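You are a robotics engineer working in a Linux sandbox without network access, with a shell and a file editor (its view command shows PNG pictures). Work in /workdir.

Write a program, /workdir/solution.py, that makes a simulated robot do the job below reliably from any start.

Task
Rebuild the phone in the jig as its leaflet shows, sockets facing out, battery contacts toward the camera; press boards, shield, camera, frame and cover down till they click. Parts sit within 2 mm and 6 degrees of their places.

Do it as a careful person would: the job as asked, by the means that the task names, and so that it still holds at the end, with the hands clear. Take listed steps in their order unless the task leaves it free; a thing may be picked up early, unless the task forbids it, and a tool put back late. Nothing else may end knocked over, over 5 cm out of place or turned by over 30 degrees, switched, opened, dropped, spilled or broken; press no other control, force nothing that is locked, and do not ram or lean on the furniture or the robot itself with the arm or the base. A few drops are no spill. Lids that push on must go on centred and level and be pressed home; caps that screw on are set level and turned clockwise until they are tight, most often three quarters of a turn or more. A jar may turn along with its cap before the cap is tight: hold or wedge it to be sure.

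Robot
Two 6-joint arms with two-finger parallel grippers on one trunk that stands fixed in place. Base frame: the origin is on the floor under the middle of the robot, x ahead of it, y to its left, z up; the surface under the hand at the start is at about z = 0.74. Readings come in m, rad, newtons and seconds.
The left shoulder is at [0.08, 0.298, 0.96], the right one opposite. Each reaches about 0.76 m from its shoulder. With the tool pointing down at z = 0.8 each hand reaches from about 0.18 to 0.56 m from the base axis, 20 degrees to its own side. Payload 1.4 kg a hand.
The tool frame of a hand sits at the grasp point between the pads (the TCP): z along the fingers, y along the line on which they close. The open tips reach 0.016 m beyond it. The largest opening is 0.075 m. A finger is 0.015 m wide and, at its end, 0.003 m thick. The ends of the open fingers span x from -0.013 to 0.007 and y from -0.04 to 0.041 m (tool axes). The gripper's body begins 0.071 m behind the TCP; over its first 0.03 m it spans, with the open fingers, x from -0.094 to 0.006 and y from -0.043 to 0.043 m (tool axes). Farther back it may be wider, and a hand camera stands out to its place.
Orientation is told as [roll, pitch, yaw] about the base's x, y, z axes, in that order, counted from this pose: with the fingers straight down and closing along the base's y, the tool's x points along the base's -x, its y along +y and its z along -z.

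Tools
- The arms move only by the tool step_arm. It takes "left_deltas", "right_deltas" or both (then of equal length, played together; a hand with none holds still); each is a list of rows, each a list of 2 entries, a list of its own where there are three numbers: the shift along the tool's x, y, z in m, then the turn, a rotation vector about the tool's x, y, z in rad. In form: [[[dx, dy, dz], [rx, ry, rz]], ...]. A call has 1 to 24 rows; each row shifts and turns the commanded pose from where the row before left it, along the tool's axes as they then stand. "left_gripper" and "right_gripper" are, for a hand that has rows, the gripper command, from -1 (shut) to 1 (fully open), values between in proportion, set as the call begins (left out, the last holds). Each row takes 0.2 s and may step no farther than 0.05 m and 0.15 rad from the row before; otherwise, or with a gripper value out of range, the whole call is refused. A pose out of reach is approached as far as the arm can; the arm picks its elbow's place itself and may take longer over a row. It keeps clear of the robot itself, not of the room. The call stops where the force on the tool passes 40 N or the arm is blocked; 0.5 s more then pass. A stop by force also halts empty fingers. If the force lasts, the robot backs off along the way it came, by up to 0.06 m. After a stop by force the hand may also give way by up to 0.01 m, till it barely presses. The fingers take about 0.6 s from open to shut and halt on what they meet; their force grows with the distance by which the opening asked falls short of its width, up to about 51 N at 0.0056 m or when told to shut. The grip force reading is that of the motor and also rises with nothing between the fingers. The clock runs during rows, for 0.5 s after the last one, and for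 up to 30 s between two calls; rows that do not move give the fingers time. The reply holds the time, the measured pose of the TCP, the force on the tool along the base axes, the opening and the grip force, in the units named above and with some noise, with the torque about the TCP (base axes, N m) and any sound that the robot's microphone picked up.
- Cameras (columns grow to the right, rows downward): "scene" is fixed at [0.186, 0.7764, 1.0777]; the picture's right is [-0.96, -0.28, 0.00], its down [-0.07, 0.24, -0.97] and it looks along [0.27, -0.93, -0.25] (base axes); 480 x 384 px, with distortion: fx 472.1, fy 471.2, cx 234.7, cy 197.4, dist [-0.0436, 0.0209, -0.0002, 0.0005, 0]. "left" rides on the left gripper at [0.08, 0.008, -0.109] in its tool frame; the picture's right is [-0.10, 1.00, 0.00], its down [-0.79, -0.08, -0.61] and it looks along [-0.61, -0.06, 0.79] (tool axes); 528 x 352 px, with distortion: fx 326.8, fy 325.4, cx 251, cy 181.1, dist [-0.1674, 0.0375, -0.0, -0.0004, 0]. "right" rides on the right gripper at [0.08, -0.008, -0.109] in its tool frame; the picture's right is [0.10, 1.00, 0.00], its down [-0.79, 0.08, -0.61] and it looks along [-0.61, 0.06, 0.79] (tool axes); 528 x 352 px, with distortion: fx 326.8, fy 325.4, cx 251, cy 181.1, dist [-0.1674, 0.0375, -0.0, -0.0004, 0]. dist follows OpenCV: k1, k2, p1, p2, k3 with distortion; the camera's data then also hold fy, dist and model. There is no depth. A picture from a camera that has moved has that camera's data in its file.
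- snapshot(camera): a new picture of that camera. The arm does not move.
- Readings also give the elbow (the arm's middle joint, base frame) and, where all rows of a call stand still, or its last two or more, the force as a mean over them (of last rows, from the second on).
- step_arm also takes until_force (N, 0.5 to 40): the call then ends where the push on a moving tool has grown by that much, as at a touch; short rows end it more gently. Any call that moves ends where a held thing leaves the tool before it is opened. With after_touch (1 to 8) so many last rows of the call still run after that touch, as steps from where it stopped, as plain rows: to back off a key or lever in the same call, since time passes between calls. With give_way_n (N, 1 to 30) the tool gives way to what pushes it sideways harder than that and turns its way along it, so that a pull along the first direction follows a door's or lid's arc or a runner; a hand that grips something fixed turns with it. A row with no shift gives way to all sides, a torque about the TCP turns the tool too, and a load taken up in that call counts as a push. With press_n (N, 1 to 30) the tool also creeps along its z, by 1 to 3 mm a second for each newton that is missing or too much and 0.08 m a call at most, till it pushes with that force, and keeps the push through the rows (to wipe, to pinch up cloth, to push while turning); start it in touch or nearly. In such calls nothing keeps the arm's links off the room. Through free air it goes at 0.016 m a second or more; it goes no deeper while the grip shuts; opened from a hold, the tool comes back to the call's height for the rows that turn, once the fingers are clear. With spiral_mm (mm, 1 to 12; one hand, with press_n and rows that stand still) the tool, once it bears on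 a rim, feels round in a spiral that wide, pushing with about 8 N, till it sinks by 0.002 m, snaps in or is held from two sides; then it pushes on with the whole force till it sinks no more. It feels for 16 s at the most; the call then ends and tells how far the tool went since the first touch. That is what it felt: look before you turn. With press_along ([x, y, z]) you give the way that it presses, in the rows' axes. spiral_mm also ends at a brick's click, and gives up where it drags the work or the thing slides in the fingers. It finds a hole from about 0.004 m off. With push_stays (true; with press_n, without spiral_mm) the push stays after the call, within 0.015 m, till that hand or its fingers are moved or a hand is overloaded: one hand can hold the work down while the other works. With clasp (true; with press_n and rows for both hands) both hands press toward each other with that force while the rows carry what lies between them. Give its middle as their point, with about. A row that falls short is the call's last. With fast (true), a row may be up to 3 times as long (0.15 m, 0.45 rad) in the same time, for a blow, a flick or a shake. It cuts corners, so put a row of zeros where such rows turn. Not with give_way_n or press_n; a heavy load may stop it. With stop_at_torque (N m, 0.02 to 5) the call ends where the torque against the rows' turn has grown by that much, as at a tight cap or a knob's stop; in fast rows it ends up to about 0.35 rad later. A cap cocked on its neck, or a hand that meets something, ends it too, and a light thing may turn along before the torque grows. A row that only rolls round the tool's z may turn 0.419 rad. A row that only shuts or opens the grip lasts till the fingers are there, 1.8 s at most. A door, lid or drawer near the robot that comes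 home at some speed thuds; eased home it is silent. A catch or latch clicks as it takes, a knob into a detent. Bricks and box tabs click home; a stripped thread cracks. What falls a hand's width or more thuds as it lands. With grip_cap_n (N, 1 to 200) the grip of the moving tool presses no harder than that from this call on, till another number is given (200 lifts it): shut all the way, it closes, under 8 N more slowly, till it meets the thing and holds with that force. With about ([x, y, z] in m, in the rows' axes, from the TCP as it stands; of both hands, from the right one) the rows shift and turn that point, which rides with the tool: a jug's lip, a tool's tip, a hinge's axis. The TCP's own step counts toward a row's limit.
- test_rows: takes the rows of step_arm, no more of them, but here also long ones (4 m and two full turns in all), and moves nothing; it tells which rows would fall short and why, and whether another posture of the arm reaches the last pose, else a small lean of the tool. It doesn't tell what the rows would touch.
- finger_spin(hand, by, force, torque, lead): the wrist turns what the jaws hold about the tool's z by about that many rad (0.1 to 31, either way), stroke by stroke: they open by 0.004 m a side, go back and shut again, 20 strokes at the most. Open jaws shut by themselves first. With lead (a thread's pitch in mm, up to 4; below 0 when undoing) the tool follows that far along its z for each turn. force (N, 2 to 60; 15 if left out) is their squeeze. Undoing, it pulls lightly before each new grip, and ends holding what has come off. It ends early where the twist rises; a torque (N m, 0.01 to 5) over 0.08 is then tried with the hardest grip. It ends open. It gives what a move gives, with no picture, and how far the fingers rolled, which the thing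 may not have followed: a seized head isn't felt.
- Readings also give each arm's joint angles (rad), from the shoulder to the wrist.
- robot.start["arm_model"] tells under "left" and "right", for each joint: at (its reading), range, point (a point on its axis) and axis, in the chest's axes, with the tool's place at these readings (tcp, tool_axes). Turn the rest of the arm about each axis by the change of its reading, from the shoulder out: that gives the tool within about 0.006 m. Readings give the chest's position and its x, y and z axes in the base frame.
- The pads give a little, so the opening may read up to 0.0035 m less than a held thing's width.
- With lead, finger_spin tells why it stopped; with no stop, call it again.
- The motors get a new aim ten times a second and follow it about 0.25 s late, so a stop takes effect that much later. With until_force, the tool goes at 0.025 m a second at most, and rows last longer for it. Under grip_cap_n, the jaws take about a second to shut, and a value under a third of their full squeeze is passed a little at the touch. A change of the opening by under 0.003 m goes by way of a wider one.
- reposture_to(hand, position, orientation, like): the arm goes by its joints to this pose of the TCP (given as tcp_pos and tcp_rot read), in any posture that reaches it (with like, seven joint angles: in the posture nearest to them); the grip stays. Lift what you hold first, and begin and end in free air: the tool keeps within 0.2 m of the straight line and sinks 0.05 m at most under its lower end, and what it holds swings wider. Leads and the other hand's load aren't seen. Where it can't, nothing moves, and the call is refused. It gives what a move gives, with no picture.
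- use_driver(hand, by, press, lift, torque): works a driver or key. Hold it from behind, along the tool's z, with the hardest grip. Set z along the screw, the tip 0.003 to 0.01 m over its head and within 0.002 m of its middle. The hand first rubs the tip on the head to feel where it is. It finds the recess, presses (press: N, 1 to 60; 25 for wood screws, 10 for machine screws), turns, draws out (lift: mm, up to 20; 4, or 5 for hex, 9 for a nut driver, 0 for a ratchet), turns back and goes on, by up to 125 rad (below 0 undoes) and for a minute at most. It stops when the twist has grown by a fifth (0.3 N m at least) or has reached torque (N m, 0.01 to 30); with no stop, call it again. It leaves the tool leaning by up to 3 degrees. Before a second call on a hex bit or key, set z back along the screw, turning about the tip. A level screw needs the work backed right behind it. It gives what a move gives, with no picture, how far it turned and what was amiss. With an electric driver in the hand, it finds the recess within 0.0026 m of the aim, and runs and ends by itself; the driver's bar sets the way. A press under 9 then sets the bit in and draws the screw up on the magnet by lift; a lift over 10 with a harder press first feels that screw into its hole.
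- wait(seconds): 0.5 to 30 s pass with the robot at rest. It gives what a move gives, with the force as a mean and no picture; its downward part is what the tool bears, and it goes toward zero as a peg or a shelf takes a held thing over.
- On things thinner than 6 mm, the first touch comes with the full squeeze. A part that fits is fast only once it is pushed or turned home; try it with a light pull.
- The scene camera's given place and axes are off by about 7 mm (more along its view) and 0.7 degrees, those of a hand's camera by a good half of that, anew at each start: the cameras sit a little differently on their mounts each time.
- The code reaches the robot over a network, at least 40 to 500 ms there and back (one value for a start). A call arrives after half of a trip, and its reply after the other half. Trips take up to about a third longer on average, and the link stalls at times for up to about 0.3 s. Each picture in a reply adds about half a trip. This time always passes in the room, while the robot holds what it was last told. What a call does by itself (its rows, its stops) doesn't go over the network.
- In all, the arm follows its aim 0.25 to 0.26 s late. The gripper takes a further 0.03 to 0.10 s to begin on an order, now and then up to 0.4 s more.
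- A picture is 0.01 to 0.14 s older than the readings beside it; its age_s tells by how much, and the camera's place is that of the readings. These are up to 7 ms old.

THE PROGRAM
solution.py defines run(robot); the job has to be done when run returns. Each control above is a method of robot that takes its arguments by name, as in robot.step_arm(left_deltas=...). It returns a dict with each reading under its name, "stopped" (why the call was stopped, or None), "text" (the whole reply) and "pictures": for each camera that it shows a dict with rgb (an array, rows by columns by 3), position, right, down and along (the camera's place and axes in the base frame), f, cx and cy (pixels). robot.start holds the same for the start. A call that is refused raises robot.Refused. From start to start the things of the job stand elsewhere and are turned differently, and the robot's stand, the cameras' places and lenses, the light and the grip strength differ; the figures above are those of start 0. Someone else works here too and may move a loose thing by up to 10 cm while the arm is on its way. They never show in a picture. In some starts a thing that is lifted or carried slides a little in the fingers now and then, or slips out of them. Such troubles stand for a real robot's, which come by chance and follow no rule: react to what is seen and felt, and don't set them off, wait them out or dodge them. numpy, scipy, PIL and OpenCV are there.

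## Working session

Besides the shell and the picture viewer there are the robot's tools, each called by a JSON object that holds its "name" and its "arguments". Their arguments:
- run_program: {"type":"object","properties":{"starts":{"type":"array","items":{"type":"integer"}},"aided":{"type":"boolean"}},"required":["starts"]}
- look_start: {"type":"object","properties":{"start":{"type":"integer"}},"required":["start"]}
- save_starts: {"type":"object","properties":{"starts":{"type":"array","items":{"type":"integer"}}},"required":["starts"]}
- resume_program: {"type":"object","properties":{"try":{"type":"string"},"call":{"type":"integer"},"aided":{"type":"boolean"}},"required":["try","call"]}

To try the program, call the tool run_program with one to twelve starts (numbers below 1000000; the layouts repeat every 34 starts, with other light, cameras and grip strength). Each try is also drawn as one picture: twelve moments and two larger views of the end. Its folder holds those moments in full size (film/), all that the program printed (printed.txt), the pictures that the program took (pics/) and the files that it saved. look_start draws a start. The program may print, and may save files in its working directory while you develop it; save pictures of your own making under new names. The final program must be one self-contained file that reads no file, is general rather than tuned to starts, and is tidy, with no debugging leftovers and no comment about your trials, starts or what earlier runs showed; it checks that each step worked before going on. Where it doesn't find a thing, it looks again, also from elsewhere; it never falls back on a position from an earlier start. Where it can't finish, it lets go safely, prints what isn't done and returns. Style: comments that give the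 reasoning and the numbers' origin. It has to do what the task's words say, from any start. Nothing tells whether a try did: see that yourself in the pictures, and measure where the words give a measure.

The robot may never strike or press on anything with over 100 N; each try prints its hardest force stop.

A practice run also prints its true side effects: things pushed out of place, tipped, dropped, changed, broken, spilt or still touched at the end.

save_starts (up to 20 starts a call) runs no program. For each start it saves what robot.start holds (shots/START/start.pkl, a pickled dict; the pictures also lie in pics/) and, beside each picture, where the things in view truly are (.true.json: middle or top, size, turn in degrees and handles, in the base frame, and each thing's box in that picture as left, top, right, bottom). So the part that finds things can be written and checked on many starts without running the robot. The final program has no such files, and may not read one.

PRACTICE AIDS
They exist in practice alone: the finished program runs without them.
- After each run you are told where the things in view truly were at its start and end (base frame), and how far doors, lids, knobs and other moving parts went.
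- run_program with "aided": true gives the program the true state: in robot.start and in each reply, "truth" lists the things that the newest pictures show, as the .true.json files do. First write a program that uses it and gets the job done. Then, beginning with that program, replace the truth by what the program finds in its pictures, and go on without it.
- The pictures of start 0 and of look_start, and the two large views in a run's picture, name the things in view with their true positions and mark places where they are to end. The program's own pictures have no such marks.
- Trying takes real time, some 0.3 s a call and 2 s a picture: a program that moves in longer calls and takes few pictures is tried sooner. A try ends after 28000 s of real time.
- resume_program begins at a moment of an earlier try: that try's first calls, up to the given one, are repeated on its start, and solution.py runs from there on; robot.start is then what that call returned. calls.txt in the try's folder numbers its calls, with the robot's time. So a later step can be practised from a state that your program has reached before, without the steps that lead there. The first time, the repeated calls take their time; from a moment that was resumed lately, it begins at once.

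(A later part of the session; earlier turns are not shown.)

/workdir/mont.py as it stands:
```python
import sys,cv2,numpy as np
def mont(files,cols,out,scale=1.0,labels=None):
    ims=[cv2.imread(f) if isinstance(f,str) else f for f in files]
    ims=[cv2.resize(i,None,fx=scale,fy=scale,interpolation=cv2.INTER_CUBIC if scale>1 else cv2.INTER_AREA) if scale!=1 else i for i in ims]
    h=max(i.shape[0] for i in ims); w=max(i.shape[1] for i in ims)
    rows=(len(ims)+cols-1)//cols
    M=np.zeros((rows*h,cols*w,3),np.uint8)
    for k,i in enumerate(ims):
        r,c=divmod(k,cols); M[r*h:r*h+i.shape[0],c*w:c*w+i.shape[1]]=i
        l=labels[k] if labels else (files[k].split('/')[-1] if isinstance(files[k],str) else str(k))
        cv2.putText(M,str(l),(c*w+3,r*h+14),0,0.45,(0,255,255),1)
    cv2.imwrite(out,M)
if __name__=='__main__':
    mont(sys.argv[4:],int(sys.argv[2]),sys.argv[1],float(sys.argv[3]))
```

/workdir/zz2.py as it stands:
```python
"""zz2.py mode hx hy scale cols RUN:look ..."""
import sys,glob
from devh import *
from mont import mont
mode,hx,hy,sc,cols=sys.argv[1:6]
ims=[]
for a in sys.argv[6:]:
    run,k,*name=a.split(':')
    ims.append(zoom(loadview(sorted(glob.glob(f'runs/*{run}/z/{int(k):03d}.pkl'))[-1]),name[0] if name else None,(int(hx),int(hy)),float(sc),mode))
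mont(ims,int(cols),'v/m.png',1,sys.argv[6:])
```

{"name": "run_program", "arguments": {"starts": [111,123,101,108,100,104,39,38,3,79,85,84], "aided": true}}

```text
start 111: the program ran to its end; ended at 278 s after 217 calls; force stops 0; side effects: none; picture: runs/068_start111/film.png
truly, at the start (base frame, m): blue earphone socket middle [0.536, 0.137, 0.756], turned -104.0 degrees; round gold buzzer motor middle [0.512, 0.044, 0.756], turned -104.0 degrees; black ringer speaker middle [0.472, 0.072, 0.756], turned -104.0 degrees; slim black battery middle [0.431, -0.288, 0.757], turned 3.0 degrees; teal logic board middle [0.585, 0.114, 0.756], turned -104.0 degrees; silver shield cover middle [0.582, 0.032, 0.753], turned -104.0 degrees; square camera module middle [0.524, 0.09, 0.758], turned -104.0 degrees; green port board middle [0.488, 0.134, 0.756], turned -104.0 degrees; white middle frame middle [0.532, -0.237, 0.755], turned -87.0 degrees; red back cover middle [0.534, -0.329, 0.755], turned -87.0 degrees; cracked display middle [0.453, 0.303, 0.756], turned -90.0 degrees; black spares board middle [0.453, 0.303, 0.747], turned -90.0 degrees; stripped grey chassis middle [0.523, -0.102, 0.767], turned -90.0 degrees; white parts board middle [0.536, 0.079, 0.747], turned -104.0 degrees; grey parts board middle [0.507, -0.284, 0.749], turned -87.0 degrees; red scrap tray middle [0.578, 0.288, 0.75], turned -90.0 degrees
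truly, at the end (base frame, m): blue earphone socket middle [0.536, 0.137, 0.756], turned -104.0 degrees; round gold buzzer motor middle [0.512, 0.044, 0.756], turned -104.0 degrees; black ringer speaker middle [0.472, 0.072, 0.756], turned -104.0 degrees; slim black battery middle [0.431, -0.288, 0.757], turned 3.0 degrees; teal logic board middle [0.532, -0.101, 0.77], turned -90.0 degrees; silver shield cover middle [0.546, -0.091, 0.771], turned -93.0 degrees; square camera module middle [0.524, 0.09, 0.758], turned -104.0 degrees; green port board middle [0.488, 0.134, 0.756], turned -104.0 degrees; white middle frame middle [0.532, -0.237, 0.755], turned -87.0 degrees; red back cover middle [0.534, -0.329, 0.755], turned -87.0 degrees; stripped grey chassis middle [0.523, -0.102, 0.767], turned -90.0 degrees; white parts board middle [0.536, 0.079, 0.747], turned -104.0 degrees; grey parts board middle [0.507, -0.284, 0.749], turned -87.0 degrees; phone rebuild leaflet middle [0.814, -0.178, 0.873], turned -87.0 degrees; cracked display middle [0.453, 0.303, 0.756], turned -90.0 degrees; black spares board middle [0.453, 0.303, 0.747], turned -90.0 degrees

start 123: the program ran to its end; ended at 203 s after 156 calls; force stops 0; side effects: none; picture: runs/068_start123/film.png
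truly, at the start (base frame, m): blue earphone socket middle [0.498, 0.278, 0.756], turned -77.0 degrees; round gold buzzer motor middle [0.519, 0.185, 0.756], turned -77.0 degrees; black ringer speaker middle [0.47, 0.192, 0.756], turned -77.0 degrees; slim black battery middle [0.451, -0.143, 0.757], turned 22.0 degrees; teal logic board middle [0.553, 0.28, 0.756], turned -77.0 degrees; silver shield cover middle [0.586, 0.206, 0.753], turned -77.0 degrees; square camera module middle [0.509, 0.232, 0.758], turned -77.0 degrees; green port board middle [0.457, 0.255, 0.756], turned -77.0 degrees; white middle frame middle [0.53, -0.062, 0.755], turned -68.0 degrees; red back cover middle [0.562, -0.148, 0.755], turned -68.0 degrees; white parts board middle [0.524, 0.227, 0.747], turned -77.0 degrees; cracked display middle [0.553, 0.453, 0.756], turned -90.0 degrees; black spares board middle [0.553, 0.453, 0.747], turned -90.0 degrees; stripped grey chassis middle [0.623, 0.048, 0.767], turned -90.0 degrees; grey parts board middle [0.522, -0.115, 0.749], turned -68.0 degrees; red scrap tray middle [0.678, 0.438, 0.75], turned -90.0 degrees
truly, at the end (base frame, m): blue earphone socket middle [0.498, 0.278, 0.756], turned -77.0 degrees; round gold buzzer motor middle [0.519, 0.185, 0.756], turned -77.0 degrees; black ringer speaker middle [0.47, 0.192, 0.756], turned -77.0 degrees; slim black battery middle [0.451, -0.143, 0.757], turned 22.0 degrees; teal logic board middle [0.632, 0.048, 0.77], turned -90.0 degrees; silver shield cover middle [0.647, 0.059, 0.771], turned -89.0 degrees; square camera module middle [0.509, 0.232, 0.758], turned -77.0 degrees; green port board middle [0.457, 0.255, 0.756], turned -77.0 degrees; white middle frame middle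 [0.53, -0.062, 0.755], turned -68.0 degrees; red back cover middle [0.562, -0.148, 0.755], turned -68.0 degrees; stripped grey chassis middle [0.623, 0.048, 0.767], turned -90.0 degrees; white parts board middle [0.524, 0.227, 0.747], turned -77.0 degrees; phone rebuild leaflet middle [0.878, 0.05, 0.873], turned -82.0 degrees; grey parts board middle [0.522, -0.115, 0.749], turned -68.0 degrees; red scrap tray middle [0.678, 0.438, 0.75], turned -90.0 degrees; cracked display middle [0.553, 0.453, 0.756], turned -90.0 degrees

start 101: the program ran to its end; ended at 263 s after 169 calls; force stops 0; side effects: none; picture: runs/068_start101/film.png
truly, at the start (base frame, m): blue earphone socket middle [0.484, 0.147, 0.756], turned -98.0 degrees; round gold buzzer motor middle [0.471, 0.052, 0.756], turned -98.0 degrees; black ringer speaker middle [0.428, 0.076, 0.756], turned -98.0 degrees; slim black battery middle [0.351, -0.185, 0.757], turned -15.0 degrees; teal logic board middle [0.536, 0.13, 0.756], turned -98.0 degrees; silver shield cover middle [0.541, 0.048, 0.753], turned -98.0 degrees; square camera module middle [0.478, 0.1, 0.758], turned -98.0 degrees; green port board middle [0.437, 0.139, 0.756], turned -98.0 degrees; white middle frame middle [0.462, -0.167, 0.755], turned -105.0 degrees; red back cover middle [0.436, -0.255, 0.755], turned -105.0 degrees; cracked display middle [0.453, 0.353, 0.756], turned -90.0 degrees; black spares board middle [0.453, 0.353, 0.747], turned -90.0 degrees; white parts board middle [0.491, 0.09, 0.747], turned -98.0 degrees; red scrap tray middle [0.578, 0.338, 0.75], turned -90.0 degrees; white key mat middle [0.484, 0.488, 0.778], turned -90.0 degrees; stripped grey chassis middle [0.523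, -0.052, 0.767], turned -90.0 degrees
truly, at the end (base frame, m): blue earphone socket middle [0.484, 0.147, 0.756], turned -98.0 degrees; round gold buzzer motor middle [0.471, 0.052, 0.756], turned -98.0 degrees; black ringer speaker middle [0.428, 0.076, 0.756], turned -98.0 degrees; slim black battery middle [0.351, -0.185, 0.757], turned -15.0 degrees; teal logic board middle [0.532, -0.052, 0.77], turned -90.0 degrees; silver shield cover middle [0.546, -0.041, 0.771], turned -88.0 degrees; square camera module middle [0.478, 0.099, 0.758], turned -98.0 degrees; green port board middle [0.437, 0.139, 0.756], turned -98.0 degrees; white middle frame middle [0.462, -0.167, 0.755], turned -105.0 degrees; red back cover middle [0.436, -0.255, 0.755], turned -105.0 degrees; stripped grey chassis middle [0.523, -0.052, 0.767], turned -90.0 degrees; white parts board middle [0.491, 0.09, 0.747], turned -98.0 degrees; grey parts board middle [0.424, -0.205, 0.749], turned -105.0 degrees; phone rebuild leaflet middle [0.786, -0.06, 0.873], turned -92.0 degrees; red scrap tray middle [0.578, 0.338, 0.75], turned -90.0 degrees; black spares board middle [0.453, 0.353, 0.747], turned -90.0 degrees

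start 108: the program ran to its end; ended at 122 s after 95 calls; force stops 0; side effects: none; picture: runs/068_start108/film.png
truly, at the start (base frame, m): blue earphone socket middle [0.495, 0.286, 0.756], turned -63.0 degrees; round gold buzzer motor middle [0.538, 0.2, 0.756], turned -63.0 degrees; black ringer speaker middle [0.489, 0.196, 0.756], turned -63.0 degrees; slim black battery middle [0.459, -0.169, 0.757], turned 32.0 degrees; teal logic board middle [0.547, 0.301, 0.756], turned -63.0 degrees; silver shield cover middle [0.598, 0.237, 0.753], turned -63.0 degrees; square camera module middle [0.516, 0.243, 0.758], turned -63.0 degrees; green port board middle [0.46, 0.253, 0.756], turned -63.0 degrees; white middle frame middle [0.522, -0.076, 0.755], turned -58.0 degrees; red back cover middle [0.569, -0.155, 0.755], turned -58.0 degrees; white parts board middle [0.532, 0.242, 0.747], turned -63.0 degrees; cracked display middle [0.453, 0.453, 0.756], turned -90.0 degrees; stripped grey chassis middle [0.523, 0.048, 0.767], turned -90.0 degrees; black spares board middle [0.453, 0.453, 0.747], turned -90.0 degrees; grey parts board middle [0.524, -0.129, 0.749], turned -58.0 degrees; red scrap tray middle [0.578, 0.438, 0.75], turned -90.0 degrees
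truly, at the end (base frame, m): blue earphone socket middle [0.495, 0.286, 0.756], turned -63.0 degrees; round gold buzzer motor middle [0.538, 0.2, 0.756], turned -63.0 degrees; black ringer speaker middle [0.489, 0.196, 0.756], turned -63.0 degrees; slim black battery middle [0.459, -0.169, 0.757], turned 32.0 degrees; teal logic board middle [0.532, 0.048, 0.77], turned -90.0 degrees; silver shield cover middle [0.546, 0.059, 0.771], turned -89.0 degrees; square camera module middle [0.516, 0.243, 0.758], turned -63.0 degrees; green port board middle [0.46, 0.253, 0.756], turned -63.0 degrees; white middle frame middle [0.522, -0.076, 0.755], turned -58.0 degrees; red back cover middle [0.569, -0.155, 0.755], turned -58.0 degrees; stripped grey chassis middle [0.523, 0.048, 0.767], turned -90.0 degrees; white parts board middle [0.532, 0.242, 0.747], turned -63.0 degrees; grey parts board middle [0.524, -0.129, 0.749], turned -58.0 degrees; phone rebuild leaflet middle [0.796, -0.023, 0.873], turned -85.0 degrees; red scrap tray middle [0.578, 0.438, 0.75], turned -90.0 degrees; cracked display middle [0.453, 0.453, 0.756], turned -90.0 degrees

start 100: the program ran to its end; ended at 144 s after 99 calls; force stops 0; side effects: none; picture: runs/068_start100/film.png
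truly, at the start (base frame, m): blue earphone socket middle [0.474, 0.345, 0.756], turned -100.0 degrees; round gold buzzer motor middle [0.457, 0.251, 0.756], turned -100.0 degrees; black ringer speaker middle [0.415, 0.276, 0.756], turned -100.0 degrees; slim black battery middle [0.389, -0.057, 0.757], turned -9.0 degrees; teal logic board middle [0.525, 0.326, 0.756], turned -100.0 degrees; silver shield cover middle [0.527, 0.245, 0.753], turned -100.0 degrees; square camera module middle [0.466, 0.298, 0.758], turned -100.0 degrees; green port board middle [0.426, 0.339, 0.756], turned -100.0 degrees; white middle frame middle [0.498, -0.028, 0.755], turned -99.0 degrees; red back cover middle [0.482, -0.118, 0.755], turned -99.0 degrees; grey parts board middle [0.464, -0.069, 0.749], turned -99.0 degrees; white parts board middle [0.478, 0.288, 0.747], turned -100.0 degrees; stripped grey chassis middle [0.573, 0.098, 0.767], turned -90.0 degrees; cracked display middle [0.503, 0.503, 0.756], turned -90.0 degrees; black spares board middle [0.503, 0.503, 0.747], turned -90.0 degrees
truly, at the end (base frame, m): blue earphone socket middle [0.474, 0.345, 0.756], turned -100.0 degrees; round gold buzzer motor middle [0.457, 0.251, 0.756], turned -100.0 degrees; black ringer speaker middle [0.415, 0.276, 0.756], turned -100.0 degrees; slim black battery middle [0.389, -0.057, 0.757], turned -9.0 degrees; teal logic board middle [0.582, 0.098, 0.77], turned -90.0 degrees; silver shield cover middle [0.596, 0.109, 0.771], turned -89.0 degrees; square camera module middle [0.466, 0.298, 0.758], turned -100.0 degrees; green port board middle [0.426, 0.339, 0.756], turned -100.0 degrees; white middle frame middle [0.498, -0.028, 0.755], turned -99.0 degrees; red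 back cover middle [0.482, -0.118, 0.755], turned -99.0 degrees; stripped grey chassis middle [0.573, 0.098, 0.767], turned -90.0 degrees; white parts board middle [0.478, 0.288, 0.747], turned -100.0 degrees; grey parts board middle [0.464, -0.069, 0.749], turned -99.0 degrees; phone rebuild leaflet middle [0.826, 0.064, 0.873], turned -92.0 degrees; red scrap tray middle [0.628, 0.488, 0.75], turned -90.0 degrees

start 104: the program ran to its end; ended at 203 s after 154 calls; force stops 0; side effects: none; picture: runs/068_start104/film.png
truly, at the start (base frame, m): blue earphone socket middle [0.488, 0.298, 0.756], turned -120.0 degrees; round gold buzzer motor middle [0.44, 0.215, 0.756], turned -120.0 degrees; black ringer speaker middle [0.409, 0.253, 0.756], turned -120.0 degrees; slim black battery middle [0.34, -0.09, 0.757], turned -22.0 degrees; teal logic board middle [0.529, 0.262, 0.756], turned -120.0 degrees; silver shield cover middle [0.503, 0.185, 0.753], turned -120.0 degrees; square camera module middle [0.464, 0.256, 0.758], turned -120.0 degrees; green port board middle [0.441, 0.309, 0.756], turned -120.0 degrees; white middle frame middle [0.452, -0.086, 0.755], turned -112.0 degrees; red back cover middle [0.416, -0.171, 0.755], turned -112.0 degrees; cracked display middle [0.453, 0.453, 0.756], turned -90.0 degrees; grey parts board middle [0.41, -0.119, 0.749], turned -112.0 degrees; black spares board middle [0.453, 0.453, 0.747], turned -90.0 degrees; white parts board middle [0.472, 0.242, 0.747], turned -120.0 degrees; stripped grey chassis middle [0.523, 0.048, 0.767], turned -90.0 degrees; white key mat middle [0.484, 0.588, 0.778], turned -90.0 degrees
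truly, at the end (base frame, m): blue earphone socket middle [0.488, 0.298, 0.756], turned -120.0 degrees; black ringer speaker middle [0.409, 0.253, 0.756], turned -120.0 degrees; slim black battery middle [0.34, -0.09, 0.757], turned -22.0 degrees; teal logic board middle [0.532, 0.048, 0.77], turned -90.0 degrees; silver shield cover middle [0.546, 0.059, 0.771], turned -87.0 degrees; square camera module middle [0.464, 0.256, 0.758], turned -120.0 degrees; green port board middle [0.441, 0.309, 0.756], turned -120.0 degrees; white middle frame middle [0.452, -0.086, 0.755], turned -112.0 degrees; red back cover middle [0.416, -0.171, 0.755], turned -112.0 degrees; stripped grey chassis middle [0.523, 0.048, 0.767], turned -90.0 degrees; white parts board middle [0.472, 0.242, 0.747], turned -120.0 degrees; grey parts board middle [0.41, -0.119, 0.749], turned -112.0 degrees; phone rebuild leaflet middle [0.767, 0.102, 0.873], turned -78.0 degrees; red scrap tray middle [0.578, 0.438, 0.75], turned -90.0 degrees; cracked display middle [0.453, 0.453, 0.756], turned -90.0 degrees; black spares board middle [0.453, 0.453, 0.747], turned -90.0 degrees

start 39: the program ran to its end; ended at 146 s after 126 calls; force stops 0; side effects: none; picture: runs/068_start39/film.png
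truly, at the start (base frame, m): blue earphone socket middle [0.546, 0.3, 0.756], turned -123.0 degrees; round gold buzzer motor middle [0.494, 0.219, 0.756], turned -123.0 degrees; black ringer speaker middle [0.465, 0.259, 0.756], turned -123.0 degrees; slim black battery middle [0.504, -0.107, 0.757], turned -30.0 degrees; teal logic board middle [0.585, 0.262, 0.756], turned -123.0 degrees; silver shield cover middle [0.556, 0.186, 0.753], turned -123.0 degrees; square camera module middle [0.52, 0.26, 0.758], turned -123.0 degrees; green port board middle [0.5, 0.313, 0.756], turned -123.0 degrees; white middle frame middle [0.616, -0.119, 0.755], turned -120.0 degrees; red back cover middle [0.568, -0.198, 0.755], turned -120.0 degrees; white parts board middle [0.527, 0.245, 0.747], turned -123.0 degrees; cracked display middle [0.503, 0.453, 0.756], turned -90.0 degrees; black spares board middle [0.503, 0.453, 0.747], turned -90.0 degrees; stripped grey chassis middle [0.573, 0.048, 0.767], turned -90.0 degrees; red scrap tray middle [0.628, 0.438, 0.75], turned -90.0 degrees
truly, at the end (base frame, m): blue earphone socket middle [0.546, 0.3, 0.756], turned -123.0 degrees; round gold buzzer motor middle [0.494, 0.219, 0.756], turned -123.0 degrees; black ringer speaker middle [0.465, 0.259, 0.756], turned -123.0 degrees; slim black battery middle [0.504, -0.107, 0.757], turned -30.0 degrees; teal logic board middle [0.582, 0.048, 0.77], turned -90.0 degrees; silver shield cover middle [0.597, 0.059, 0.771], turned -89.0 degrees; square camera module middle [0.52, 0.26, 0.758], turned -123.0 degrees; green port board middle [0.5, 0.313, 0.756], turned -123.0 degrees; white middle frame middle [0.616, -0.119, 0.755], turned -120.0 degrees; red back cover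 middle [0.568, -0.198, 0.755], turned -120.0 degrees; stripped grey chassis middle [0.573, 0.048, 0.767], turned -90.0 degrees; white parts board middle [0.527, 0.245, 0.747], turned -123.0 degrees; grey parts board middle [0.569, -0.145, 0.749], turned -120.0 degrees; phone rebuild leaflet middle [0.846, 0.112, 0.873], turned -99.0 degrees; red scrap tray middle [0.628, 0.438, 0.75], turned -90.0 degrees; cracked display middle [0.503, 0.453, 0.756], turned -90.0 degrees

start 38: the program ran to its end; ended at 381 s after 328 calls; force stops 0; side effects: none; picture: runs/068_start38/film.png
truly, at the start (base frame, m): blue earphone socket middle [0.488, 0.155, 0.756], turned -78.0 degrees; round gold buzzer motor middle [0.508, 0.061, 0.756], turned -78.0 degrees; black ringer speaker middle [0.459, 0.069, 0.756], turned -78.0 degrees; slim black battery middle [0.397, -0.278, 0.757], turned 38.0 degrees; teal logic board middle [0.543, 0.156, 0.756], turned -78.0 degrees; silver shield cover middle [0.575, 0.081, 0.753], turned -78.0 degrees; square camera module middle [0.498, 0.108, 0.758], turned -78.0 degrees; green port board middle [0.446, 0.132, 0.756], turned -78.0 degrees; white middle frame middle [0.449, -0.178, 0.755], turned -52.0 degrees; red back cover middle [0.504, -0.252, 0.755], turned -52.0 degrees; white parts board middle [0.513, 0.103, 0.747], turned -78.0 degrees; grey parts board middle [0.456, -0.231, 0.749], turned -52.0 degrees; cracked display middle [0.503, 0.353, 0.756], turned -90.0 degrees; black spares board middle [0.503, 0.353, 0.747], turned -90.0 degrees; stripped grey chassis middle [0.573, -0.052, 0.767], turned -90.0 degrees; red scrap tray middle [0.628, 0.338, 0.75], turned -90.0 degrees
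truly, at the end (base frame, m): blue earphone socket middle [0.488, 0.155, 0.756], turned -78.0 degrees; round gold buzzer motor middle [0.508, 0.061, 0.756], turned -78.0 degrees; black ringer speaker middle [0.459, 0.069, 0.756], turned -78.0 degrees; slim black battery middle [0.397, -0.278, 0.757], turned 38.0 degrees; teal logic board middle [0.582, -0.052, 0.77], turned -90.0 degrees; silver shield cover middle [0.596, -0.041, 0.771], turned -89.0 degrees; square camera module middle [0.498, 0.108, 0.758], turned -78.0 degrees; green port board middle [0.446, 0.132, 0.756], turned -78.0 degrees; white middle frame middle [0.449, -0.178, 0.755], turned -52.0 degrees; red back cover middle [0.504, -0.252, 0.755], turned -52.0 degrees; stripped grey chassis middle [0.573, -0.052, 0.767], turned -90.0 degrees; white parts board middle [0.513, 0.103, 0.747], turned -78.0 degrees; grey parts board middle [0.456, -0.231, 0.749], turned -52.0 degrees; phone rebuild leaflet middle [0.828, -0.121, 0.873], turned -80.0 degrees; cracked display middle [0.503, 0.353, 0.756], turned -90.0 degrees; black spares board middle [0.503, 0.353, 0.747], turned -90.0 degrees

start 3: the program ran to its end; ended at 159 s after 127 calls; force stops 0; side effects: none; picture: runs/068_start3/film.png
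truly, at the start (base frame, m): blue earphone socket middle [0.535, 0.149, 0.756], turned -102.0 degrees; round gold buzzer motor middle [0.515, 0.055, 0.756], turned -102.0 degrees; black ringer speaker middle [0.474, 0.082, 0.756], turned -102.0 degrees; slim black battery middle [0.433, -0.29, 0.757], turned 31.0 degrees; teal logic board middle [0.585, 0.128, 0.756], turned -102.0 degrees; silver shield cover middle [0.585, 0.047, 0.753], turned -102.0 degrees; square camera module middle [0.525, 0.102, 0.758], turned -102.0 degrees; green port board middle [0.487, 0.145, 0.756], turned -102.0 degrees; white middle frame middle [0.498, -0.198, 0.755], turned -59.0 degrees; red back cover middle [0.543, -0.278, 0.755], turned -59.0 degrees; cracked display middle [0.503, 0.353, 0.756], turned -90.0 degrees; black spares board middle [0.503, 0.353, 0.747], turned -90.0 degrees; white parts board middle [0.537, 0.092, 0.747], turned -102.0 degrees; stripped grey chassis middle [0.573, -0.052, 0.767], turned -90.0 degrees; grey parts board middle [0.498, -0.252, 0.749], turned -59.0 degrees; red scrap tray middle [0.628, 0.338, 0.75], turned -90.0 degrees
truly, at the end (base frame, m): blue earphone socket middle [0.535, 0.149, 0.756], turned -102.0 degrees; round gold buzzer motor middle [0.515, 0.055, 0.756], turned -102.0 degrees; black ringer speaker middle [0.474, 0.082, 0.756], turned -102.0 degrees; slim black battery middle [0.433, -0.29, 0.757], turned 31.0 degrees; teal logic board middle [0.582, -0.052, 0.77], turned -90.0 degrees; silver shield cover middle [0.597, -0.041, 0.771], turned -89.0 degrees; square camera module middle [0.525, 0.102, 0.758], turned -102.0 degrees; green port board middle [0.487, 0.145, 0.756], turned -102.0 degrees; white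 middle frame middle [0.498, -0.198, 0.755], turned -59.0 degrees; red back cover middle [0.543, -0.278, 0.755], turned -59.0 degrees; stripped grey chassis middle [0.573, -0.052, 0.767], turned -90.0 degrees; white parts board middle [0.537, 0.092, 0.747], turned -102.0 degrees; grey parts board middle [0.498, -0.252, 0.749], turned -59.0 degrees; phone rebuild leaflet middle [0.844, -0.122, 0.873], turned -87.0 degrees; red scrap tray middle [0.628, 0.338, 0.75], turned -90.0 degrees

start 79: the program ran to its end; ended at 161 s after 118 calls; force stops 0; side effects: none; picture: runs/068_start79/film.png
truly, at the start (base frame, m): blue earphone socket middle [0.54, 0.157, 0.756], turned -88.0 degrees; round gold buzzer motor middle [0.543, 0.061, 0.756], turned -88.0 degrees; black ringer speaker middle [0.496, 0.078, 0.756], turned -88.0 degrees; slim black battery middle [0.466, -0.296, 0.757], turned 34.0 degrees; teal logic board middle [0.594, 0.149, 0.756], turned -88.0 degrees; silver shield cover middle [0.613, 0.07, 0.753], turned -88.0 degrees; square camera module middle [0.541, 0.109, 0.758], turned -88.0 degrees; green port board middle [0.494, 0.142, 0.756], turned -88.0 degrees; white middle frame middle [0.525, -0.2, 0.755], turned -56.0 degrees; red back cover middle [0.575, -0.277, 0.755], turned -56.0 degrees; grey parts board middle [0.528, -0.253, 0.749], turned -56.0 degrees; stripped grey chassis middle [0.573, -0.052, 0.767], turned -90.0 degrees; cracked display middle [0.503, 0.353, 0.756], turned -90.0 degrees; white parts board middle [0.556, 0.102, 0.747], turned -88.0 degrees; black spares board middle [0.503, 0.353, 0.747], turned -90.0 degrees; red scrap tray middle [0.628, 0.338, 0.75], turned -90.0 degrees
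truly, at the end (base frame, m): blue earphone socket middle [0.54, 0.157, 0.756], turned -88.0 degrees; round gold buzzer motor middle [0.543, 0.061, 0.756], turned -88.0 degrees; black ringer speaker middle [0.496, 0.078, 0.756], turned -88.0 degrees; slim black battery middle [0.466, -0.296, 0.757], turned 34.0 degrees; teal logic board middle [0.582, -0.052, 0.77], turned -90.0 degrees; silver shield cover middle [0.596, -0.041, 0.771], turned -89.0 degrees; square camera module middle [0.541, 0.109, 0.758], turned -88.0 degrees; green port board middle [0.494, 0.142, 0.756], turned -88.0 degrees; white middle frame middle [0.525, -0.2, 0.755], turned -56.0 degrees; red back cover middle [0.575, -0.277, 0.755], turned -56.0 degrees; stripped grey chassis middle [0.573, -0.052, 0.767], turned -90.0 degrees; white parts board middle [0.556, 0.102, 0.747], turned -88.0 degrees; grey parts board middle [0.528, -0.253, 0.749], turned -56.0 degrees; phone rebuild leaflet middle [0.82, 0.017, 0.873], turned -96.0 degrees; red scrap tray middle [0.628, 0.338, 0.75], turned -90.0 degrees; black spares board middle [0.503, 0.353, 0.747], turned -90.0 degrees

start 85: the program ran to its end; ended at 142 s after 122 calls; force stops 0; side effects: none; picture: runs/068_start85/film.png
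truly, at the start (base frame, m): blue earphone socket middle [0.465, 0.287, 0.756], turned -100.0 degrees; round gold buzzer motor middle [0.448, 0.192, 0.756], turned -100.0 degrees; black ringer speaker middle [0.406, 0.218, 0.756], turned -100.0 degrees; slim black battery middle [0.42, -0.136, 0.757], turned 14.0 degrees; teal logic board middle [0.516, 0.267, 0.756], turned -100.0 degrees; silver shield cover middle [0.518, 0.186, 0.753], turned -100.0 degrees; square camera module middle [0.456, 0.239, 0.758], turned -100.0 degrees; green port board middle [0.417, 0.281, 0.756], turned -100.0 degrees; white middle frame middle [0.51, -0.067, 0.755], turned -76.0 degrees; red back cover middle [0.529, -0.157, 0.755], turned -76.0 degrees; cracked display middle [0.453, 0.453, 0.756], turned -90.0 degrees; black spares board middle [0.453, 0.453, 0.747], turned -90.0 degrees; white parts board middle [0.469, 0.229, 0.747], turned -100.0 degrees; stripped grey chassis middle [0.523, 0.048, 0.767], turned -90.0 degrees; grey parts board middle [0.494, -0.118, 0.749], turned -76.0 degrees; white key mat middle [0.484, 0.588, 0.778], turned -90.0 degrees
truly, at the end (base frame, m): blue earphone socket middle [0.465, 0.287, 0.756], turned -100.0 degrees; round gold buzzer motor middle [0.448, 0.192, 0.756], turned -100.0 degrees; black ringer speaker middle [0.406, 0.218, 0.756], turned -100.0 degrees; slim black battery middle [0.42, -0.136, 0.757], turned 14.0 degrees; teal logic board middle [0.532, 0.048, 0.77], turned -90.0 degrees; silver shield cover middle [0.547, 0.059, 0.771], turned -88.0 degrees; square camera module middle [0.456, 0.239, 0.758], turned -100.0 degrees; green port board middle [0.417, 0.281, 0.756], turned -100.0 degrees; white middle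 frame middle [0.51, -0.067, 0.755], turned -76.0 degrees; red back cover middle [0.529, -0.157, 0.755], turned -76.0 degrees; stripped grey chassis middle [0.523, 0.048, 0.767], turned -90.0 degrees; grey parts board middle [0.494, -0.118, 0.749], turned -76.0 degrees; white parts board middle [0.469, 0.229, 0.747], turned -100.0 degrees; phone rebuild leaflet middle [0.769, 0.027, 0.873], turned -102.0 degrees; red scrap tray middle [0.578, 0.438, 0.75], turned -90.0 degrees; cracked display middle [0.453, 0.453, 0.756], turned -90.0 degrees

start 84: the program ran to its end; ended at 169 s after 124 calls; force stops 0; side effects: none; picture: runs/068_start84/film.png
truly, at the start (base frame, m): blue earphone socket middle [0.446, 0.203, 0.756], turned -102.0 degrees; round gold buzzer motor middle [0.426, 0.11, 0.756], turned -102.0 degrees; black ringer speaker middle [0.385, 0.137, 0.756], turned -102.0 degrees; slim black battery middle [0.356, -0.185, 0.757], turned -13.0 degrees; teal logic board middle [0.496, 0.183, 0.756], turned -102.0 degrees; silver shield cover middle [0.496, 0.101, 0.753], turned -102.0 degrees; square camera module middle [0.436, 0.156, 0.758], turned -102.0 degrees; green port board middle [0.398, 0.199, 0.756], turned -102.0 degrees; white middle frame middle [0.467, -0.163, 0.755], turned -103.0 degrees; red back cover middle [0.444, -0.253, 0.755], turned -103.0 degrees; white parts board middle [0.448, 0.146, 0.747], turned -102.0 degrees; grey parts board middle [0.43, -0.202, 0.749], turned -103.0 degrees; cracked display middle [0.453, 0.353, 0.756], turned -90.0 degrees; stripped grey chassis middle [0.523, -0.052, 0.767], turned -90.0 degrees; black spares board middle [0.453, 0.353, 0.747], turned -90.0 degrees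; red scrap tray middle [0.578, 0.338, 0.75], turned -90.0 degrees
truly, at the end (base frame, m): blue earphone socket middle [0.446, 0.203, 0.756], turned -102.0 degrees; round gold buzzer motor middle [0.426, 0.11, 0.756], turned -102.0 degrees; black ringer speaker middle [0.385, 0.137, 0.756], turned -102.0 degrees; slim black battery middle [0.356, -0.185, 0.757], turned -13.0 degrees; teal logic board middle [0.532, -0.052, 0.77], turned -90.0 degrees; silver shield cover middle [0.546, -0.041, 0.771], turned -90.0 degrees; square camera module middle [0.436, 0.156, 0.758], turned -102.0 degrees; green port board middle [0.398, 0.199, 0.756], turned -102.0 degrees; white middle frame middle [0.467, -0.163, 0.755], turned -103.0 degrees; red back cover middle [0.444, -0.253, 0.755], turned -103.0 degrees; stripped grey chassis middle [0.523, -0.052, 0.767], turned -90.0 degrees; white parts board middle [0.448, 0.146, 0.747], turned -102.0 degrees; grey parts board middle [0.43, -0.202, 0.749], turned -103.0 degrees; phone rebuild leaflet middle [0.774, -0.084, 0.873], turned -83.0 degrees; red scrap tray middle [0.578, 0.338, 0.75], turned -90.0 degrees; cracked display middle [0.453, 0.353, 0.756], turned -90.0 degrees
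```

```bash
cd /workdir; cat > sum.sh <<'EOF'
#!/bin/sh
for d in /workdir/runs/$1*; do echo "## $(basename $d)"; grep -v '^$\|^ look\|^  creep\|^  steer\|^  lift\|^  relax\|^  weigh\|^\.\|^ sight\|^ gain\|stops so far: [0-9]*.\]$\|TRUTH\|^hover\|^rubbed\|^hooked\|^picked\|^=====\|^TOUCH\|^TAMPED\|^INSPECT' $d/printed.txt | sed "s/ *\[\([0-9]*\)\] t=[0-9.]* *\['heard: \(.*\)'\]/\2[\1]/; s/^The \([a-z]*\).* \([0-9.]*\) mm and \([0-9.]*\) degrees off its place./OK:\1 \2,\3;/; s/ left 0 / l/; s/ right 0 / r/; s/ board//; s/ socket//" | cut -c1-110 | tr '\n' ' '; echo; done
EOF
chmod +x sum.sh; ./sum.sh 068
```

```text
## 068_start100
pick[3] logic l35 snap[36] OK:logic 0.6,1.8; pick[45] shield l30 snap[90] OK:shield 0.1,1.2; POPPED 0 missing ['buzzer', 'camera', 'earphone', 'port', 'speaker', 'frame', 'battery', 'cover'] END calls 99 real 301 
## 068_start101
pick[12] logic l40 snap[69] OK:logic 0.3,1.9; pick[77] shield l35 NUDGE[147] snap[161] OK:shield 0.1,1.6; POPPED 0 missing ['buzzer', 'camera', 'earphone', 'port', 'speaker', 'frame', 'battery', 'cover'] END calls 169 real 455 
## 068_start104
pick[12] logic l25 snap[45] pop[47] OK:logic 0.5,1.7; Something has popped; pressing the logic again. snap[72] pick[76] shield l25 NUDGE[130] snap[146] OK:shield 0.1,2.6; POPPED 0 missing ['buzzer', 'camera', 'earphone', 'port', 'speaker', 'frame', 'battery', 'cover'] END calls 154 real 366 
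## 068_start108
pick[3] logic l25 snap[48] OK:logic 0.1,0.7; pick[57] shield l20 snap[85] OK:shield 0.2,1.6; POPPED 0 missing ['buzzer', 'camera', 'earphone', 'port', 'speaker', 'frame', 'battery', 'cover'] END calls 95 real 262 
## 068_start111
pick[6] logic l50 SETDOWN[37] pick[52] logic r20 snap[99] OK:logic 0.2,0.5; pick[108] shield r50 NUDGE[195] snap[208] OK:shield 0.1,2.3; POPPED 0 missing ['buzzer', 'camera', 'earphone', 'port', 'speaker', 'frame', 'battery', 'cover'] END calls 217 real 473 
## 068_start123
pick[3] logic l45 snap[31] OK:logic 0.4,0.6; pick[41] shield l45 snap[91] pop, pop[93] OK:shield 0.2,0.5; Something has popped; pressing the logic again. snap[127] Something has popped; pressing the shield again. snap[152] POPPED 0 missing ['buzzer', 'camera', 'earphone', 'port', 'speaker', 'frame', 'battery', 'cover'] END calls 156 real 384 
## 068_start3
pick[6] logic l50 snap[41] OK:logic 0.4,0.5; pick[50] shield l50 pop[97] NUDGE[105] snap, snap[118] OK:shield 0.1,0.3; POPPED 0 missing ['buzzer', 'camera', 'earphone', 'port', 'speaker', 'frame', 'battery', 'cover'] END calls 127 real 339 
## 068_start38
pick[6] logic l50 snap[46] OK:logic 0.3,0.4; pick[55] shield r45 SETDOWN[136] pick[150] shield r35 NUDGE[213] pick[253] shield r35 NUDGE[302] snap[319] OK:shield 0.1,1.3; POPPED 0 missing ['buzzer', 'camera', 'earphone', 'port', 'speaker', 'frame', 'battery', 'cover'] END calls 328 real 550 
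## 068_start39
pick[3] logic l40 snap[32] OK:logic 0.1,1.6; pick[42] shield l35 NUDGE[97] snap[117] OK:shield 0.3,1.4; POPPED 0 missing ['buzzer', 'camera', 'earphone', 'port', 'speaker', 'frame', 'battery', 'cover'] END calls 126 real 306 
## 068_start79
pick[6] logic l50 snap[40] OK:logic 0.3,0.4; pick[49] shield l45 NUDGE[99] snap[110] OK:shield 0.1,1.2; POPPED 0 missing ['buzzer', 'camera', 'earphone', 'port', 'speaker', 'frame', 'battery', 'cover'] END calls 118 real 338 
## 068_start84
pick[6] logic l40 snap[36] OK:logic 0.3,1.4; pick[45] shield l35 NUDGE[94] snap[116] OK:shield 0.2,0.5; POPPED 0 missing ['buzzer', 'camera', 'earphone', 'port', 'speaker', 'frame', 'battery', 'cover'] END calls 124 real 312 
## 068_start85
pick[3] logic l30 snap[31] OK:logic 0.2,0.7; pick[40] shield l25 NUDGE[100] snap[113] OK:shield 0.1,1.7; POPPED 0 missing ['buzzer', 'camera', 'earphone', 'port', 'speaker', 'frame', 'battery', 'cover'] END calls 122 real 308 
```

```bash
cd /workdir; for s in 123 3 100; do echo "#### $s"; awk '/===== shield/{f=1} f' runs/068_start$s/printed.txt | grep -v '^$\|^ look\|^  weigh\|^ gain\|^\.ck' | awk '/^picked/{f=1} f{print} /^INSPECT/{exit}' | cut -c1-210 | tail -14; done; echo '### 104'; grep -B4 -A3 'heard: pop' runs/068_start104/printed.txt | cut -c1-200
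```

```text
#### 123
.look[68]  edge [ 0.7  0.3  7.9 -0.6  0.2 -0.2] F [ 3.1 -1.7 -1.1] tips [ 0.1 -1.7 -0.2] 19.6
  creep[71] (0.6 0.3 3.3) (0.4 0.5 2.6) (-0.2 0.3 2.3) (-0.2 -0.0 1.7) rot [-0.7  0.3 -0. ]
.look[72]  edge [ 0.3 -0.1  7.2 -0.7  0.3 -0.5] F [-0.2 -0.4  0.3] tips [ 0.1 -1.7 -0.1] 19.6
  creep[75] (0.1 -0.1 2.6) (-0.1 0.9 2.5) (0.2 0.7 2.0) (0.0 -0.2 0.9) rot [-0.6 -0.   0. ]
.look[76]  edge [-0.2 -0.4  5.1 -0.6  0.2 -0.3] F [ 0.1 -0.5  0.6] tips [ 0.1 -1.7 -0.1] 19.6
  creep[86] (-0.3 -0.5 3.0) (-1.0 -1.0 1.4) (-0.5 -0.9 -1.7) (0.3 0.8 -0.5) (0.1 0.7 -0.8) (0.2 0.6 -1.1) (-0.1 0.5 -1.4) (-0.1 0.5 -1.2) (-0.2 0.5 -1.1) (-0.5 0.4 -1.3) (-0.3 0.2 -0.5) rot [-0.4  0.1 -0.1]
.look[87]  edge [ 0.2  0.   1.  -0.1  0.1 -0.1] F [ 1.3 -0.3  0.5] tips [ 0.1 -1.8 -0.1] 19.6
   [91] t=119.3  ['heard: snap']
  creep[91] (0.2 0.1 -0.9) (0.1 0.5 -0.8) (0.2 0.4 -1.1) (0.1 0.3 -1.1) (-0.9 -0.5 -1.6) rot [-0.4  0.4  0.1]
.look[92]  edge [-0.2 -0.5  0.6 -0.1  0.5 -0. ] F [-0.6  0.7 -1.1] tips [ 0.1 -1.7 -0.1] 19.9
hover[92]  edge [-0.2 -0.5  0.6 -0.1  0.5 -0. ] F [-0.6  0.7 -1.1] tips [ 0.1 -1.7 -0.1] 19.9
   [93] t=121.4  ['heard: pop, pop']
  lift[96] F-0.7 (-0.2 0.0 6.1|-1.8) (0.1 0.0 11.3|-1.9) (0.4 -0.5 31.5|-1.7)
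INSPECT[100] shield [-0.1 -0.2 -0.1  0.1  0.   0.5] sd [0.2 0.2 0.1 0.4 0.5 0.8] True 2
#### 3
picked[77] tip [-0.6 -0.8 -0.6] rot [ 0.5 -1.1 -0. ] 19.6
.look[79]  edge [-2.   2.6 52.2  1.   0.4 -0.3] F [ 1.9 -0.7 -0.4] tips [-0.4 -1.1 -0.7] 19.6
  creep[82] (-0.5 1.9 11.6) (-2.1 -1.3 -2.1) (0.3 0.3 -0.2) rot [ 0.1 -0.2  0.4]
.look[83]  edge [0.  1.1 9.7 0.2 0.  0.4] F [ 4.8 -3.6 -1.1] tips [-0.2 -1.2 -0.6] 19.6
  creep[86] (-0.1 1.1 5.4) (0.3 0.1 3.1) (0.4 0.2 2.4) (0.0 -0.4 0.3) rot [-0.2  0.1  0.3]
.look[87]  edge [ 0.1 -0.3  5.  -0.1  0.3  0. ] F [-1.2  2.1  1.3] tips [-0.2 -1.3 -0.5] 19.6
  creep[95] (-0.1 -0.3 3.2) (0.3 0.3 2.5) (0.3 0.3 0.9) (0.3 0.2 0.7) (0.7 -0.2 -0.8) (0.6 -0.2 -0.7) (0.6 -0.2 -0.7) (0.7 -0.2 -0.7) (0.3 -0.1 -0.5) rot [ 0.   0.1 -0. ]
.look[96]  edge [ 0.5 -0.1  1.2  0.1  0.2 -0.3] F [-0.2  0.4  0.4] tips [-0.1 -1.4 -0.5] 19.6
hover[96]  edge [ 0.5 -0.1  1.2  0.1  0.2 -0.3] F [-0.2  0.4  0.4] tips [-0.1 -1.4 -0.5] 19.6
   [97] t=124.9  ['heard: pop']
  lift[101] F1.2 (0.3 -0.6 0.8|-0.7) (0.7 -0.8 1.6|-3.1) (3.1 -2.9 12.2|-2.7) (3.3 -3.1 30.0|-1.1)
INSPECT[105] shield [-0.3  0.5  2.2  0.7 -0.1 -0.1] sd [0.2 0.3 0.1 0.5 0.5 0.8] False 1
#### 100
picked[64] tip [ 0.1 -0.2  0.4] rot [ 0.5 -0.5  0.2] 20.0
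.look[66]  edge [-1.9  0.4 50.3  0.7  0.1 -1. ] F [-7.5  1.8  0. ] tips [-0.  -0.   0.5] 20.0
  creep[69] (-1.2 -1.6 7.5) (0.8 1.8 3.3) (0.5 1.7 1.4) rot [ 0.1 -0.3  0.3]
.look[70]  edge [ 0.4  2.2 11.   0.3  0.   0.2] F [1.8 0.6 0.9] tips [-0.1 -0.   0.5] 20.0
  creep[71] (0.5 2.4 6.4) (-0.2 -0.5 -0.5) rot [-0.6  0.5  0.2]
.look[72]  edge [-0.3 -0.3  3.4 -0.6  0.5  0.2] F [-0.9  0.6  1.2] tips [-0.2 -0.1  0.4] 20.0
  creep[82] (-0.2 -0.2 1.9) (-0.2 -0.5 0.9) (-0.1 -0.7 -0.8) (0.6 0.4 -0.8) (0.6 0.5 -0.6) (0.2 0.3 -1.3) (0.5 0.3 -1.1) (0.3 0.3 -1.0) (0.3 0.4 -0.9) (0.3 0.4 -0.9) (0.4 0.1 -1.1) rot [-0.5  0.6  0. ]
.look[83]  edge [ 0.4  0.5  0.7 -0.4  0.6  0. ] F [-3.2  1.9  0.4] tips [-0.2 -0.   0.4] 20.0
   [90] t=132.0  ['heard: snap']
  creep[90] (0.5 0.5 -0.9) (0.5 0.7 -0.7) (0.5 0.7 -0.6) (-0.3 -0.6 0.6) (-0.3 -0.6 0.8) (-0.1 -0.6 0.6) (-0.2 -0.7 0.8) (-0.1 -0.1 -0.7) rot [-0.4  0.8  0.1]
.look[91]  edge [ 0.1  0.1  0.3 -0.5  0.7 -0. ] F [ 8.4 -3.4 -1.3] tips [-0.2  0.   0.4] 20.0
hover[91]  edge [ 0.1  0.1  0.3 -0.5  0.7 -0. ] F [ 8.4 -3.4 -1.3] tips [-0.2  0.   0.4] 20.0
  lift[95] F-0.4 (0.1 0.1 1.9|-1.5) (3.3 -1.3 11.5|-1.4) (1.5 -0.3 29.6|-1.6)
INSPECT[99] shield [ 0.1 -0.1  0.   1.1 -0.3  0.2] sd [0.2 0.3 0.3 0.6 0.8 0.8] True 0
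### 104
rubbed[44]  edge [0.2 0.3 0.3 0.7 0.3 0. ] F [-1.4  1.2  2.3] tips [13.  14.6  0.8] 14.9
   [45] t=86.0  ['heard: snap']
.push[45] [0 0] 1.5 edge [ 0.7  0.2 -0.7  0.6  0.2 -0.1] F [-4.3  3.3  3.3] tips [13.  14.6  0.8] 14.9
  relax[46] F3.3 (0.3 0.0 0.2|2.5)
   [47] t=88.2  ['heard: pop']
  lift[51] F1.1 (-0.4 -0.3 0.7|-2.0) (0.8 -0.2 3.3|-1.1) (3.2 -1.6 10.8|-1.9) (2.1 -0.9 28.7|-2.6)
 look[53] l 0.5s q0.64 d [ 0.1  1.1  0.5  0.4 -0.3  0.1] jig0.71 cha0.61 log0.75 fin0.79
 look[55] l 0.5s q0.66 d [-1.2  1.5 -0.3  0.2 -0.   0.1] jig0.63 cha0.65 log0.74 fin0.80
```

```bash
cd /workdir; awk '/===== shield/{f=1} f' runs/068_start38/printed.txt | grep -v '^$\|^ look\|^  weigh\|^ gain\|^\.ck\|^  creep\|^  lift' | cut -c1-150 | head -60
```

```text
===== shield
pick[55] shield right 0 45
 sight[58] right white board True (array([501., 101., 740.]), -77.9)
picked[105] tip [-0.1 -0.1 -0.3] rot [ 0.2 -0.2 -0.1] 19.8
 sight[107] right jig True (array([575., -62., 764.]), -89.8)
.look[109]  edge [ 4.2  1.1 35.6 -0.4  0.9 -0.9] F [ 5.5  3.  -1.1] tips [-0.1 -0.4 -0.3] 19.8
.look[114]  edge [-1.5  2.4 12.7  0.4  0.3  0. ] F [ 3.1  1.3 -0.5] tips [-0.1 -0.4 -0.4] 19.8
.look[118]  edge [ 0.2 -0.5  4.3 -0.4  0.2  0.1] F [0.4 1.  1.5] tips [-0.2 -0.3 -0.3] 19.8
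.look[129]  edge [ 0.7 -0.1  1.  -0.3  0.2  0.2] F [-4.  -2.   1.4] tips [-0.2 -0.2 -0.3] 19.8
.look[136]  edge [ 0.5  0.4  6.1 -0.  -0.1  0.3] F [0.8 0.4 0.7] tips [-0.2 -0.6 -5.3] 19.8
hover[136]  edge [ 0.5  0.4  6.1 -0.  -0.1  0.3] F [0.8 0.4 0.7] tips [-0.2 -0.6 -5.3] 19.8
SETDOWN[136]
pick[150] shield right 0 35
picked[183] tip [0.3 0.3 0.1] rot [0.2 0.1 0.5] 19.8
.look[185]  edge [-3.1 -3.  51.6  1.1  1.   0.2] F [-6.3 -2.6 -0.7] tips [ 0.3  0.2 -0.1] 19.8
.look[190]  edge [ 1.1  1.6  7.4 -0.4  0.1  0.3] F [-5.8 -2.7  0.9] tips [ 0.2  0.4 -0.1] 19.8
.look[197]  edge [ 0.3  0.5  4.7 -0.6  0.3  0.1] F [-2.1  0.2  1.5] tips [ 0.1  0.6 -0.1] 19.8
.look[205]  edge [-0.1  0.1  1.7 -0.5  0.2  0. ] F [1.  1.9 1.4] tips [ 0.   0.6 -0.2] 19.8
hover[205]  edge [-0.1  0.1  1.7 -0.5  0.2  0. ] F [1.  1.9 1.4] tips [ 0.   0.6 -0.2] 19.8
INSPECT[213] shield [-0.4  0.2  0.6  0.4 -3.2  2.3] sd [0.2 0.2 0.2 0.5 0.7 0.7] False 0
   TRUTH[213] shield xy [-3.  -0.6] yaw 0.0 tilt 5 [0.77, 0.774] chassis [0.573, -0.052, 0.767] -90.0
NUDGE[213]
TOUCH[213] shield
.push[239] [ 0. -0.] 2.5 [-5.7 -2.3  4.4]
.push[240] [ 0.8 -0.7] 2.5 [-6.7 -4.1  3.7]
.push[241] [ 1.3 -1.2] 3 [-1.7 -0.9  3.9]
.push[242] [ 1.5 -1.4] 3.5 [1.8 1.1 4.7]
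.push[243] [ 0. -0.] 4.5 [4.1 1.8 4.7]
.push[244] [ 0. -0.] 6 [-3.6 -1.4  6.5]
  relax[245] F6.5 (2.3 0.4 2.8|3.4)
INSPECT[253] shield [-0.4  0.6  0.8  0.5 -3.6  2. ] sd [0.2 0.2 0.2 0.5 0.7 0.7] False 0
   TRUTH[253] shield xy [-4.   0.4] yaw 1.0 tilt 5 [0.77, 0.774] chassis [0.573, -0.052, 0.767] -90.0
pick[253] shield right 0 35
picked[273] tip [-0.1  0.2 -0.6] rot [-0.4  0.   0.8] 19.8
.look[275]  edge [ 0.6 -1.8 45.8 -0.4 -0.1 -0.2] F [-6.2 -4.6  0.5] tips [-0.   0.3 -0.7] 19.8
.look[281]  edge [ 0.2  0.1  8.  -0.4  0.1 -0.5] F [2.5 1.6 0.4] tips [-0.   0.5 -0.7] 19.8
.look[285]  edge [ 0.3  0.3  4.8 -0.4 -0.1 -0. ] F [-6.7 -5.6  1.2] tips [-0.1  0.7 -0.8] 19.8
.look[294]  edge [ 0.2  0.4  2.3 -0.5 -0.3  0.1] F [-1.2 -0.5 -0.1] tips [-0.1  0.7 -0.9] 19.8
hover[294]  edge [ 0.2  0.4  2.3 -0.5 -0.3  0.1] F [-1.2 -0.5 -0.1] tips [-0.1  0.7 -0.9] 19.8
INSPECT[302] shield [-0.5  0.1  1.   0.9  0.3  1.3] sd [0.2 0.2 0.2 0.5 0.6 0.6] False 0
   TRUTH[302] shield xy [-1.  -0.6] yaw 1.0 tilt 0 [0.771, 0.774] chassis [0.573, -0.052, 0.767] -90.0
NUDGE[302]
TOUCH[302] shield
   [319] t=369.8  ['heard: snap']
.push[319] [ 0. -0.] 2.5 [-3.8 -2.2  2. ]
  relax[320] F2.0 (2.4 1.1 1.6|1.1)
INSPECT[328] shield [ 0.1 -0.1  0.1  0.8  0.4  1. ] sd [0.2 0.3 0.3 0.6 0.7 0.8] True 0
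   TRUTH[328] shield xy [ 0.  -0.6] yaw 1.0 tilt 0 [0.77, 0.773] chassis [0.573, -0.052, 0.767] -90.0
The shield has clicked in 0.1 mm and 1.3 degrees off its place.
POPPED 0 missing ['buzzer', 'camera', 'earphone socket', 'port board', 'speaker', 'frame', 'battery', 'cover']
END calls 328 real 550
```

```bash
cd /workdir; grep -A16 'hover\[205' runs/068_start38/printed.txt | cut -c1-150; python3 zz2.py pd 50 36 4 2 068_start38:205:shield 068_start38:136:shield 068_start38:211:shield 068_start38:213:shield
```

```text
hover[205]  edge [-0.1  0.1  1.7 -0.5  0.2  0. ] F [1.  1.9 1.4] tips [ 0.   0.6 -0.2] 19.8
  lift[209] F0.2 (0.1 -0.5 1.3|-1.5) (1.9 0.2 8.0|-1.6) (0.1 -0.7 22.1|-2.6)
 look[211] r 0.5s q0.65 d [-0.1 -0.2 -1.3 -0.   0.1 -0.1] jig0.59 cha0.65 shi0.73 fin0.82
 gain shie 0.43
 look[213] r 0.4s q0.66 d [-1.6  1.1  0.2 -0.  -0.  -0.4] jig0.53 cha0.69 shi0.52 fin0.72
 gain shie 0.22
 gain shie 0.43
 gain shie 0.22
  weigh 17.5 [-0.6  0.6  0.1  0.2 -0.8  2.1]
  weigh 31.7 [-0.4  0.2  0.6  0.4 -3.2  2.3]
  weigh 30.1 [-0.  -0.   0.9  0.5 -5.   0.3]
  weigh 28.2 [-0.2  0.1  0.8  0.8 -4.3  1.2]
  weigh 11.3 [-0.4  0.4  0.9  2.9 -1.3  3.9]
  weigh 22.6 [-0.5  0.1  0.8  0.6  1.9  7.7]
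  weigh 24.9 [-0.5 -0.   0.9 -0.   2.5  8.6]
  weigh 23.5 [-0.4 -0.2  0.9 -0.7  2.2  7.8]
  weigh 11.3 [-0.4 -0.7  0.9 -3.7 -1.1  4.6]
```

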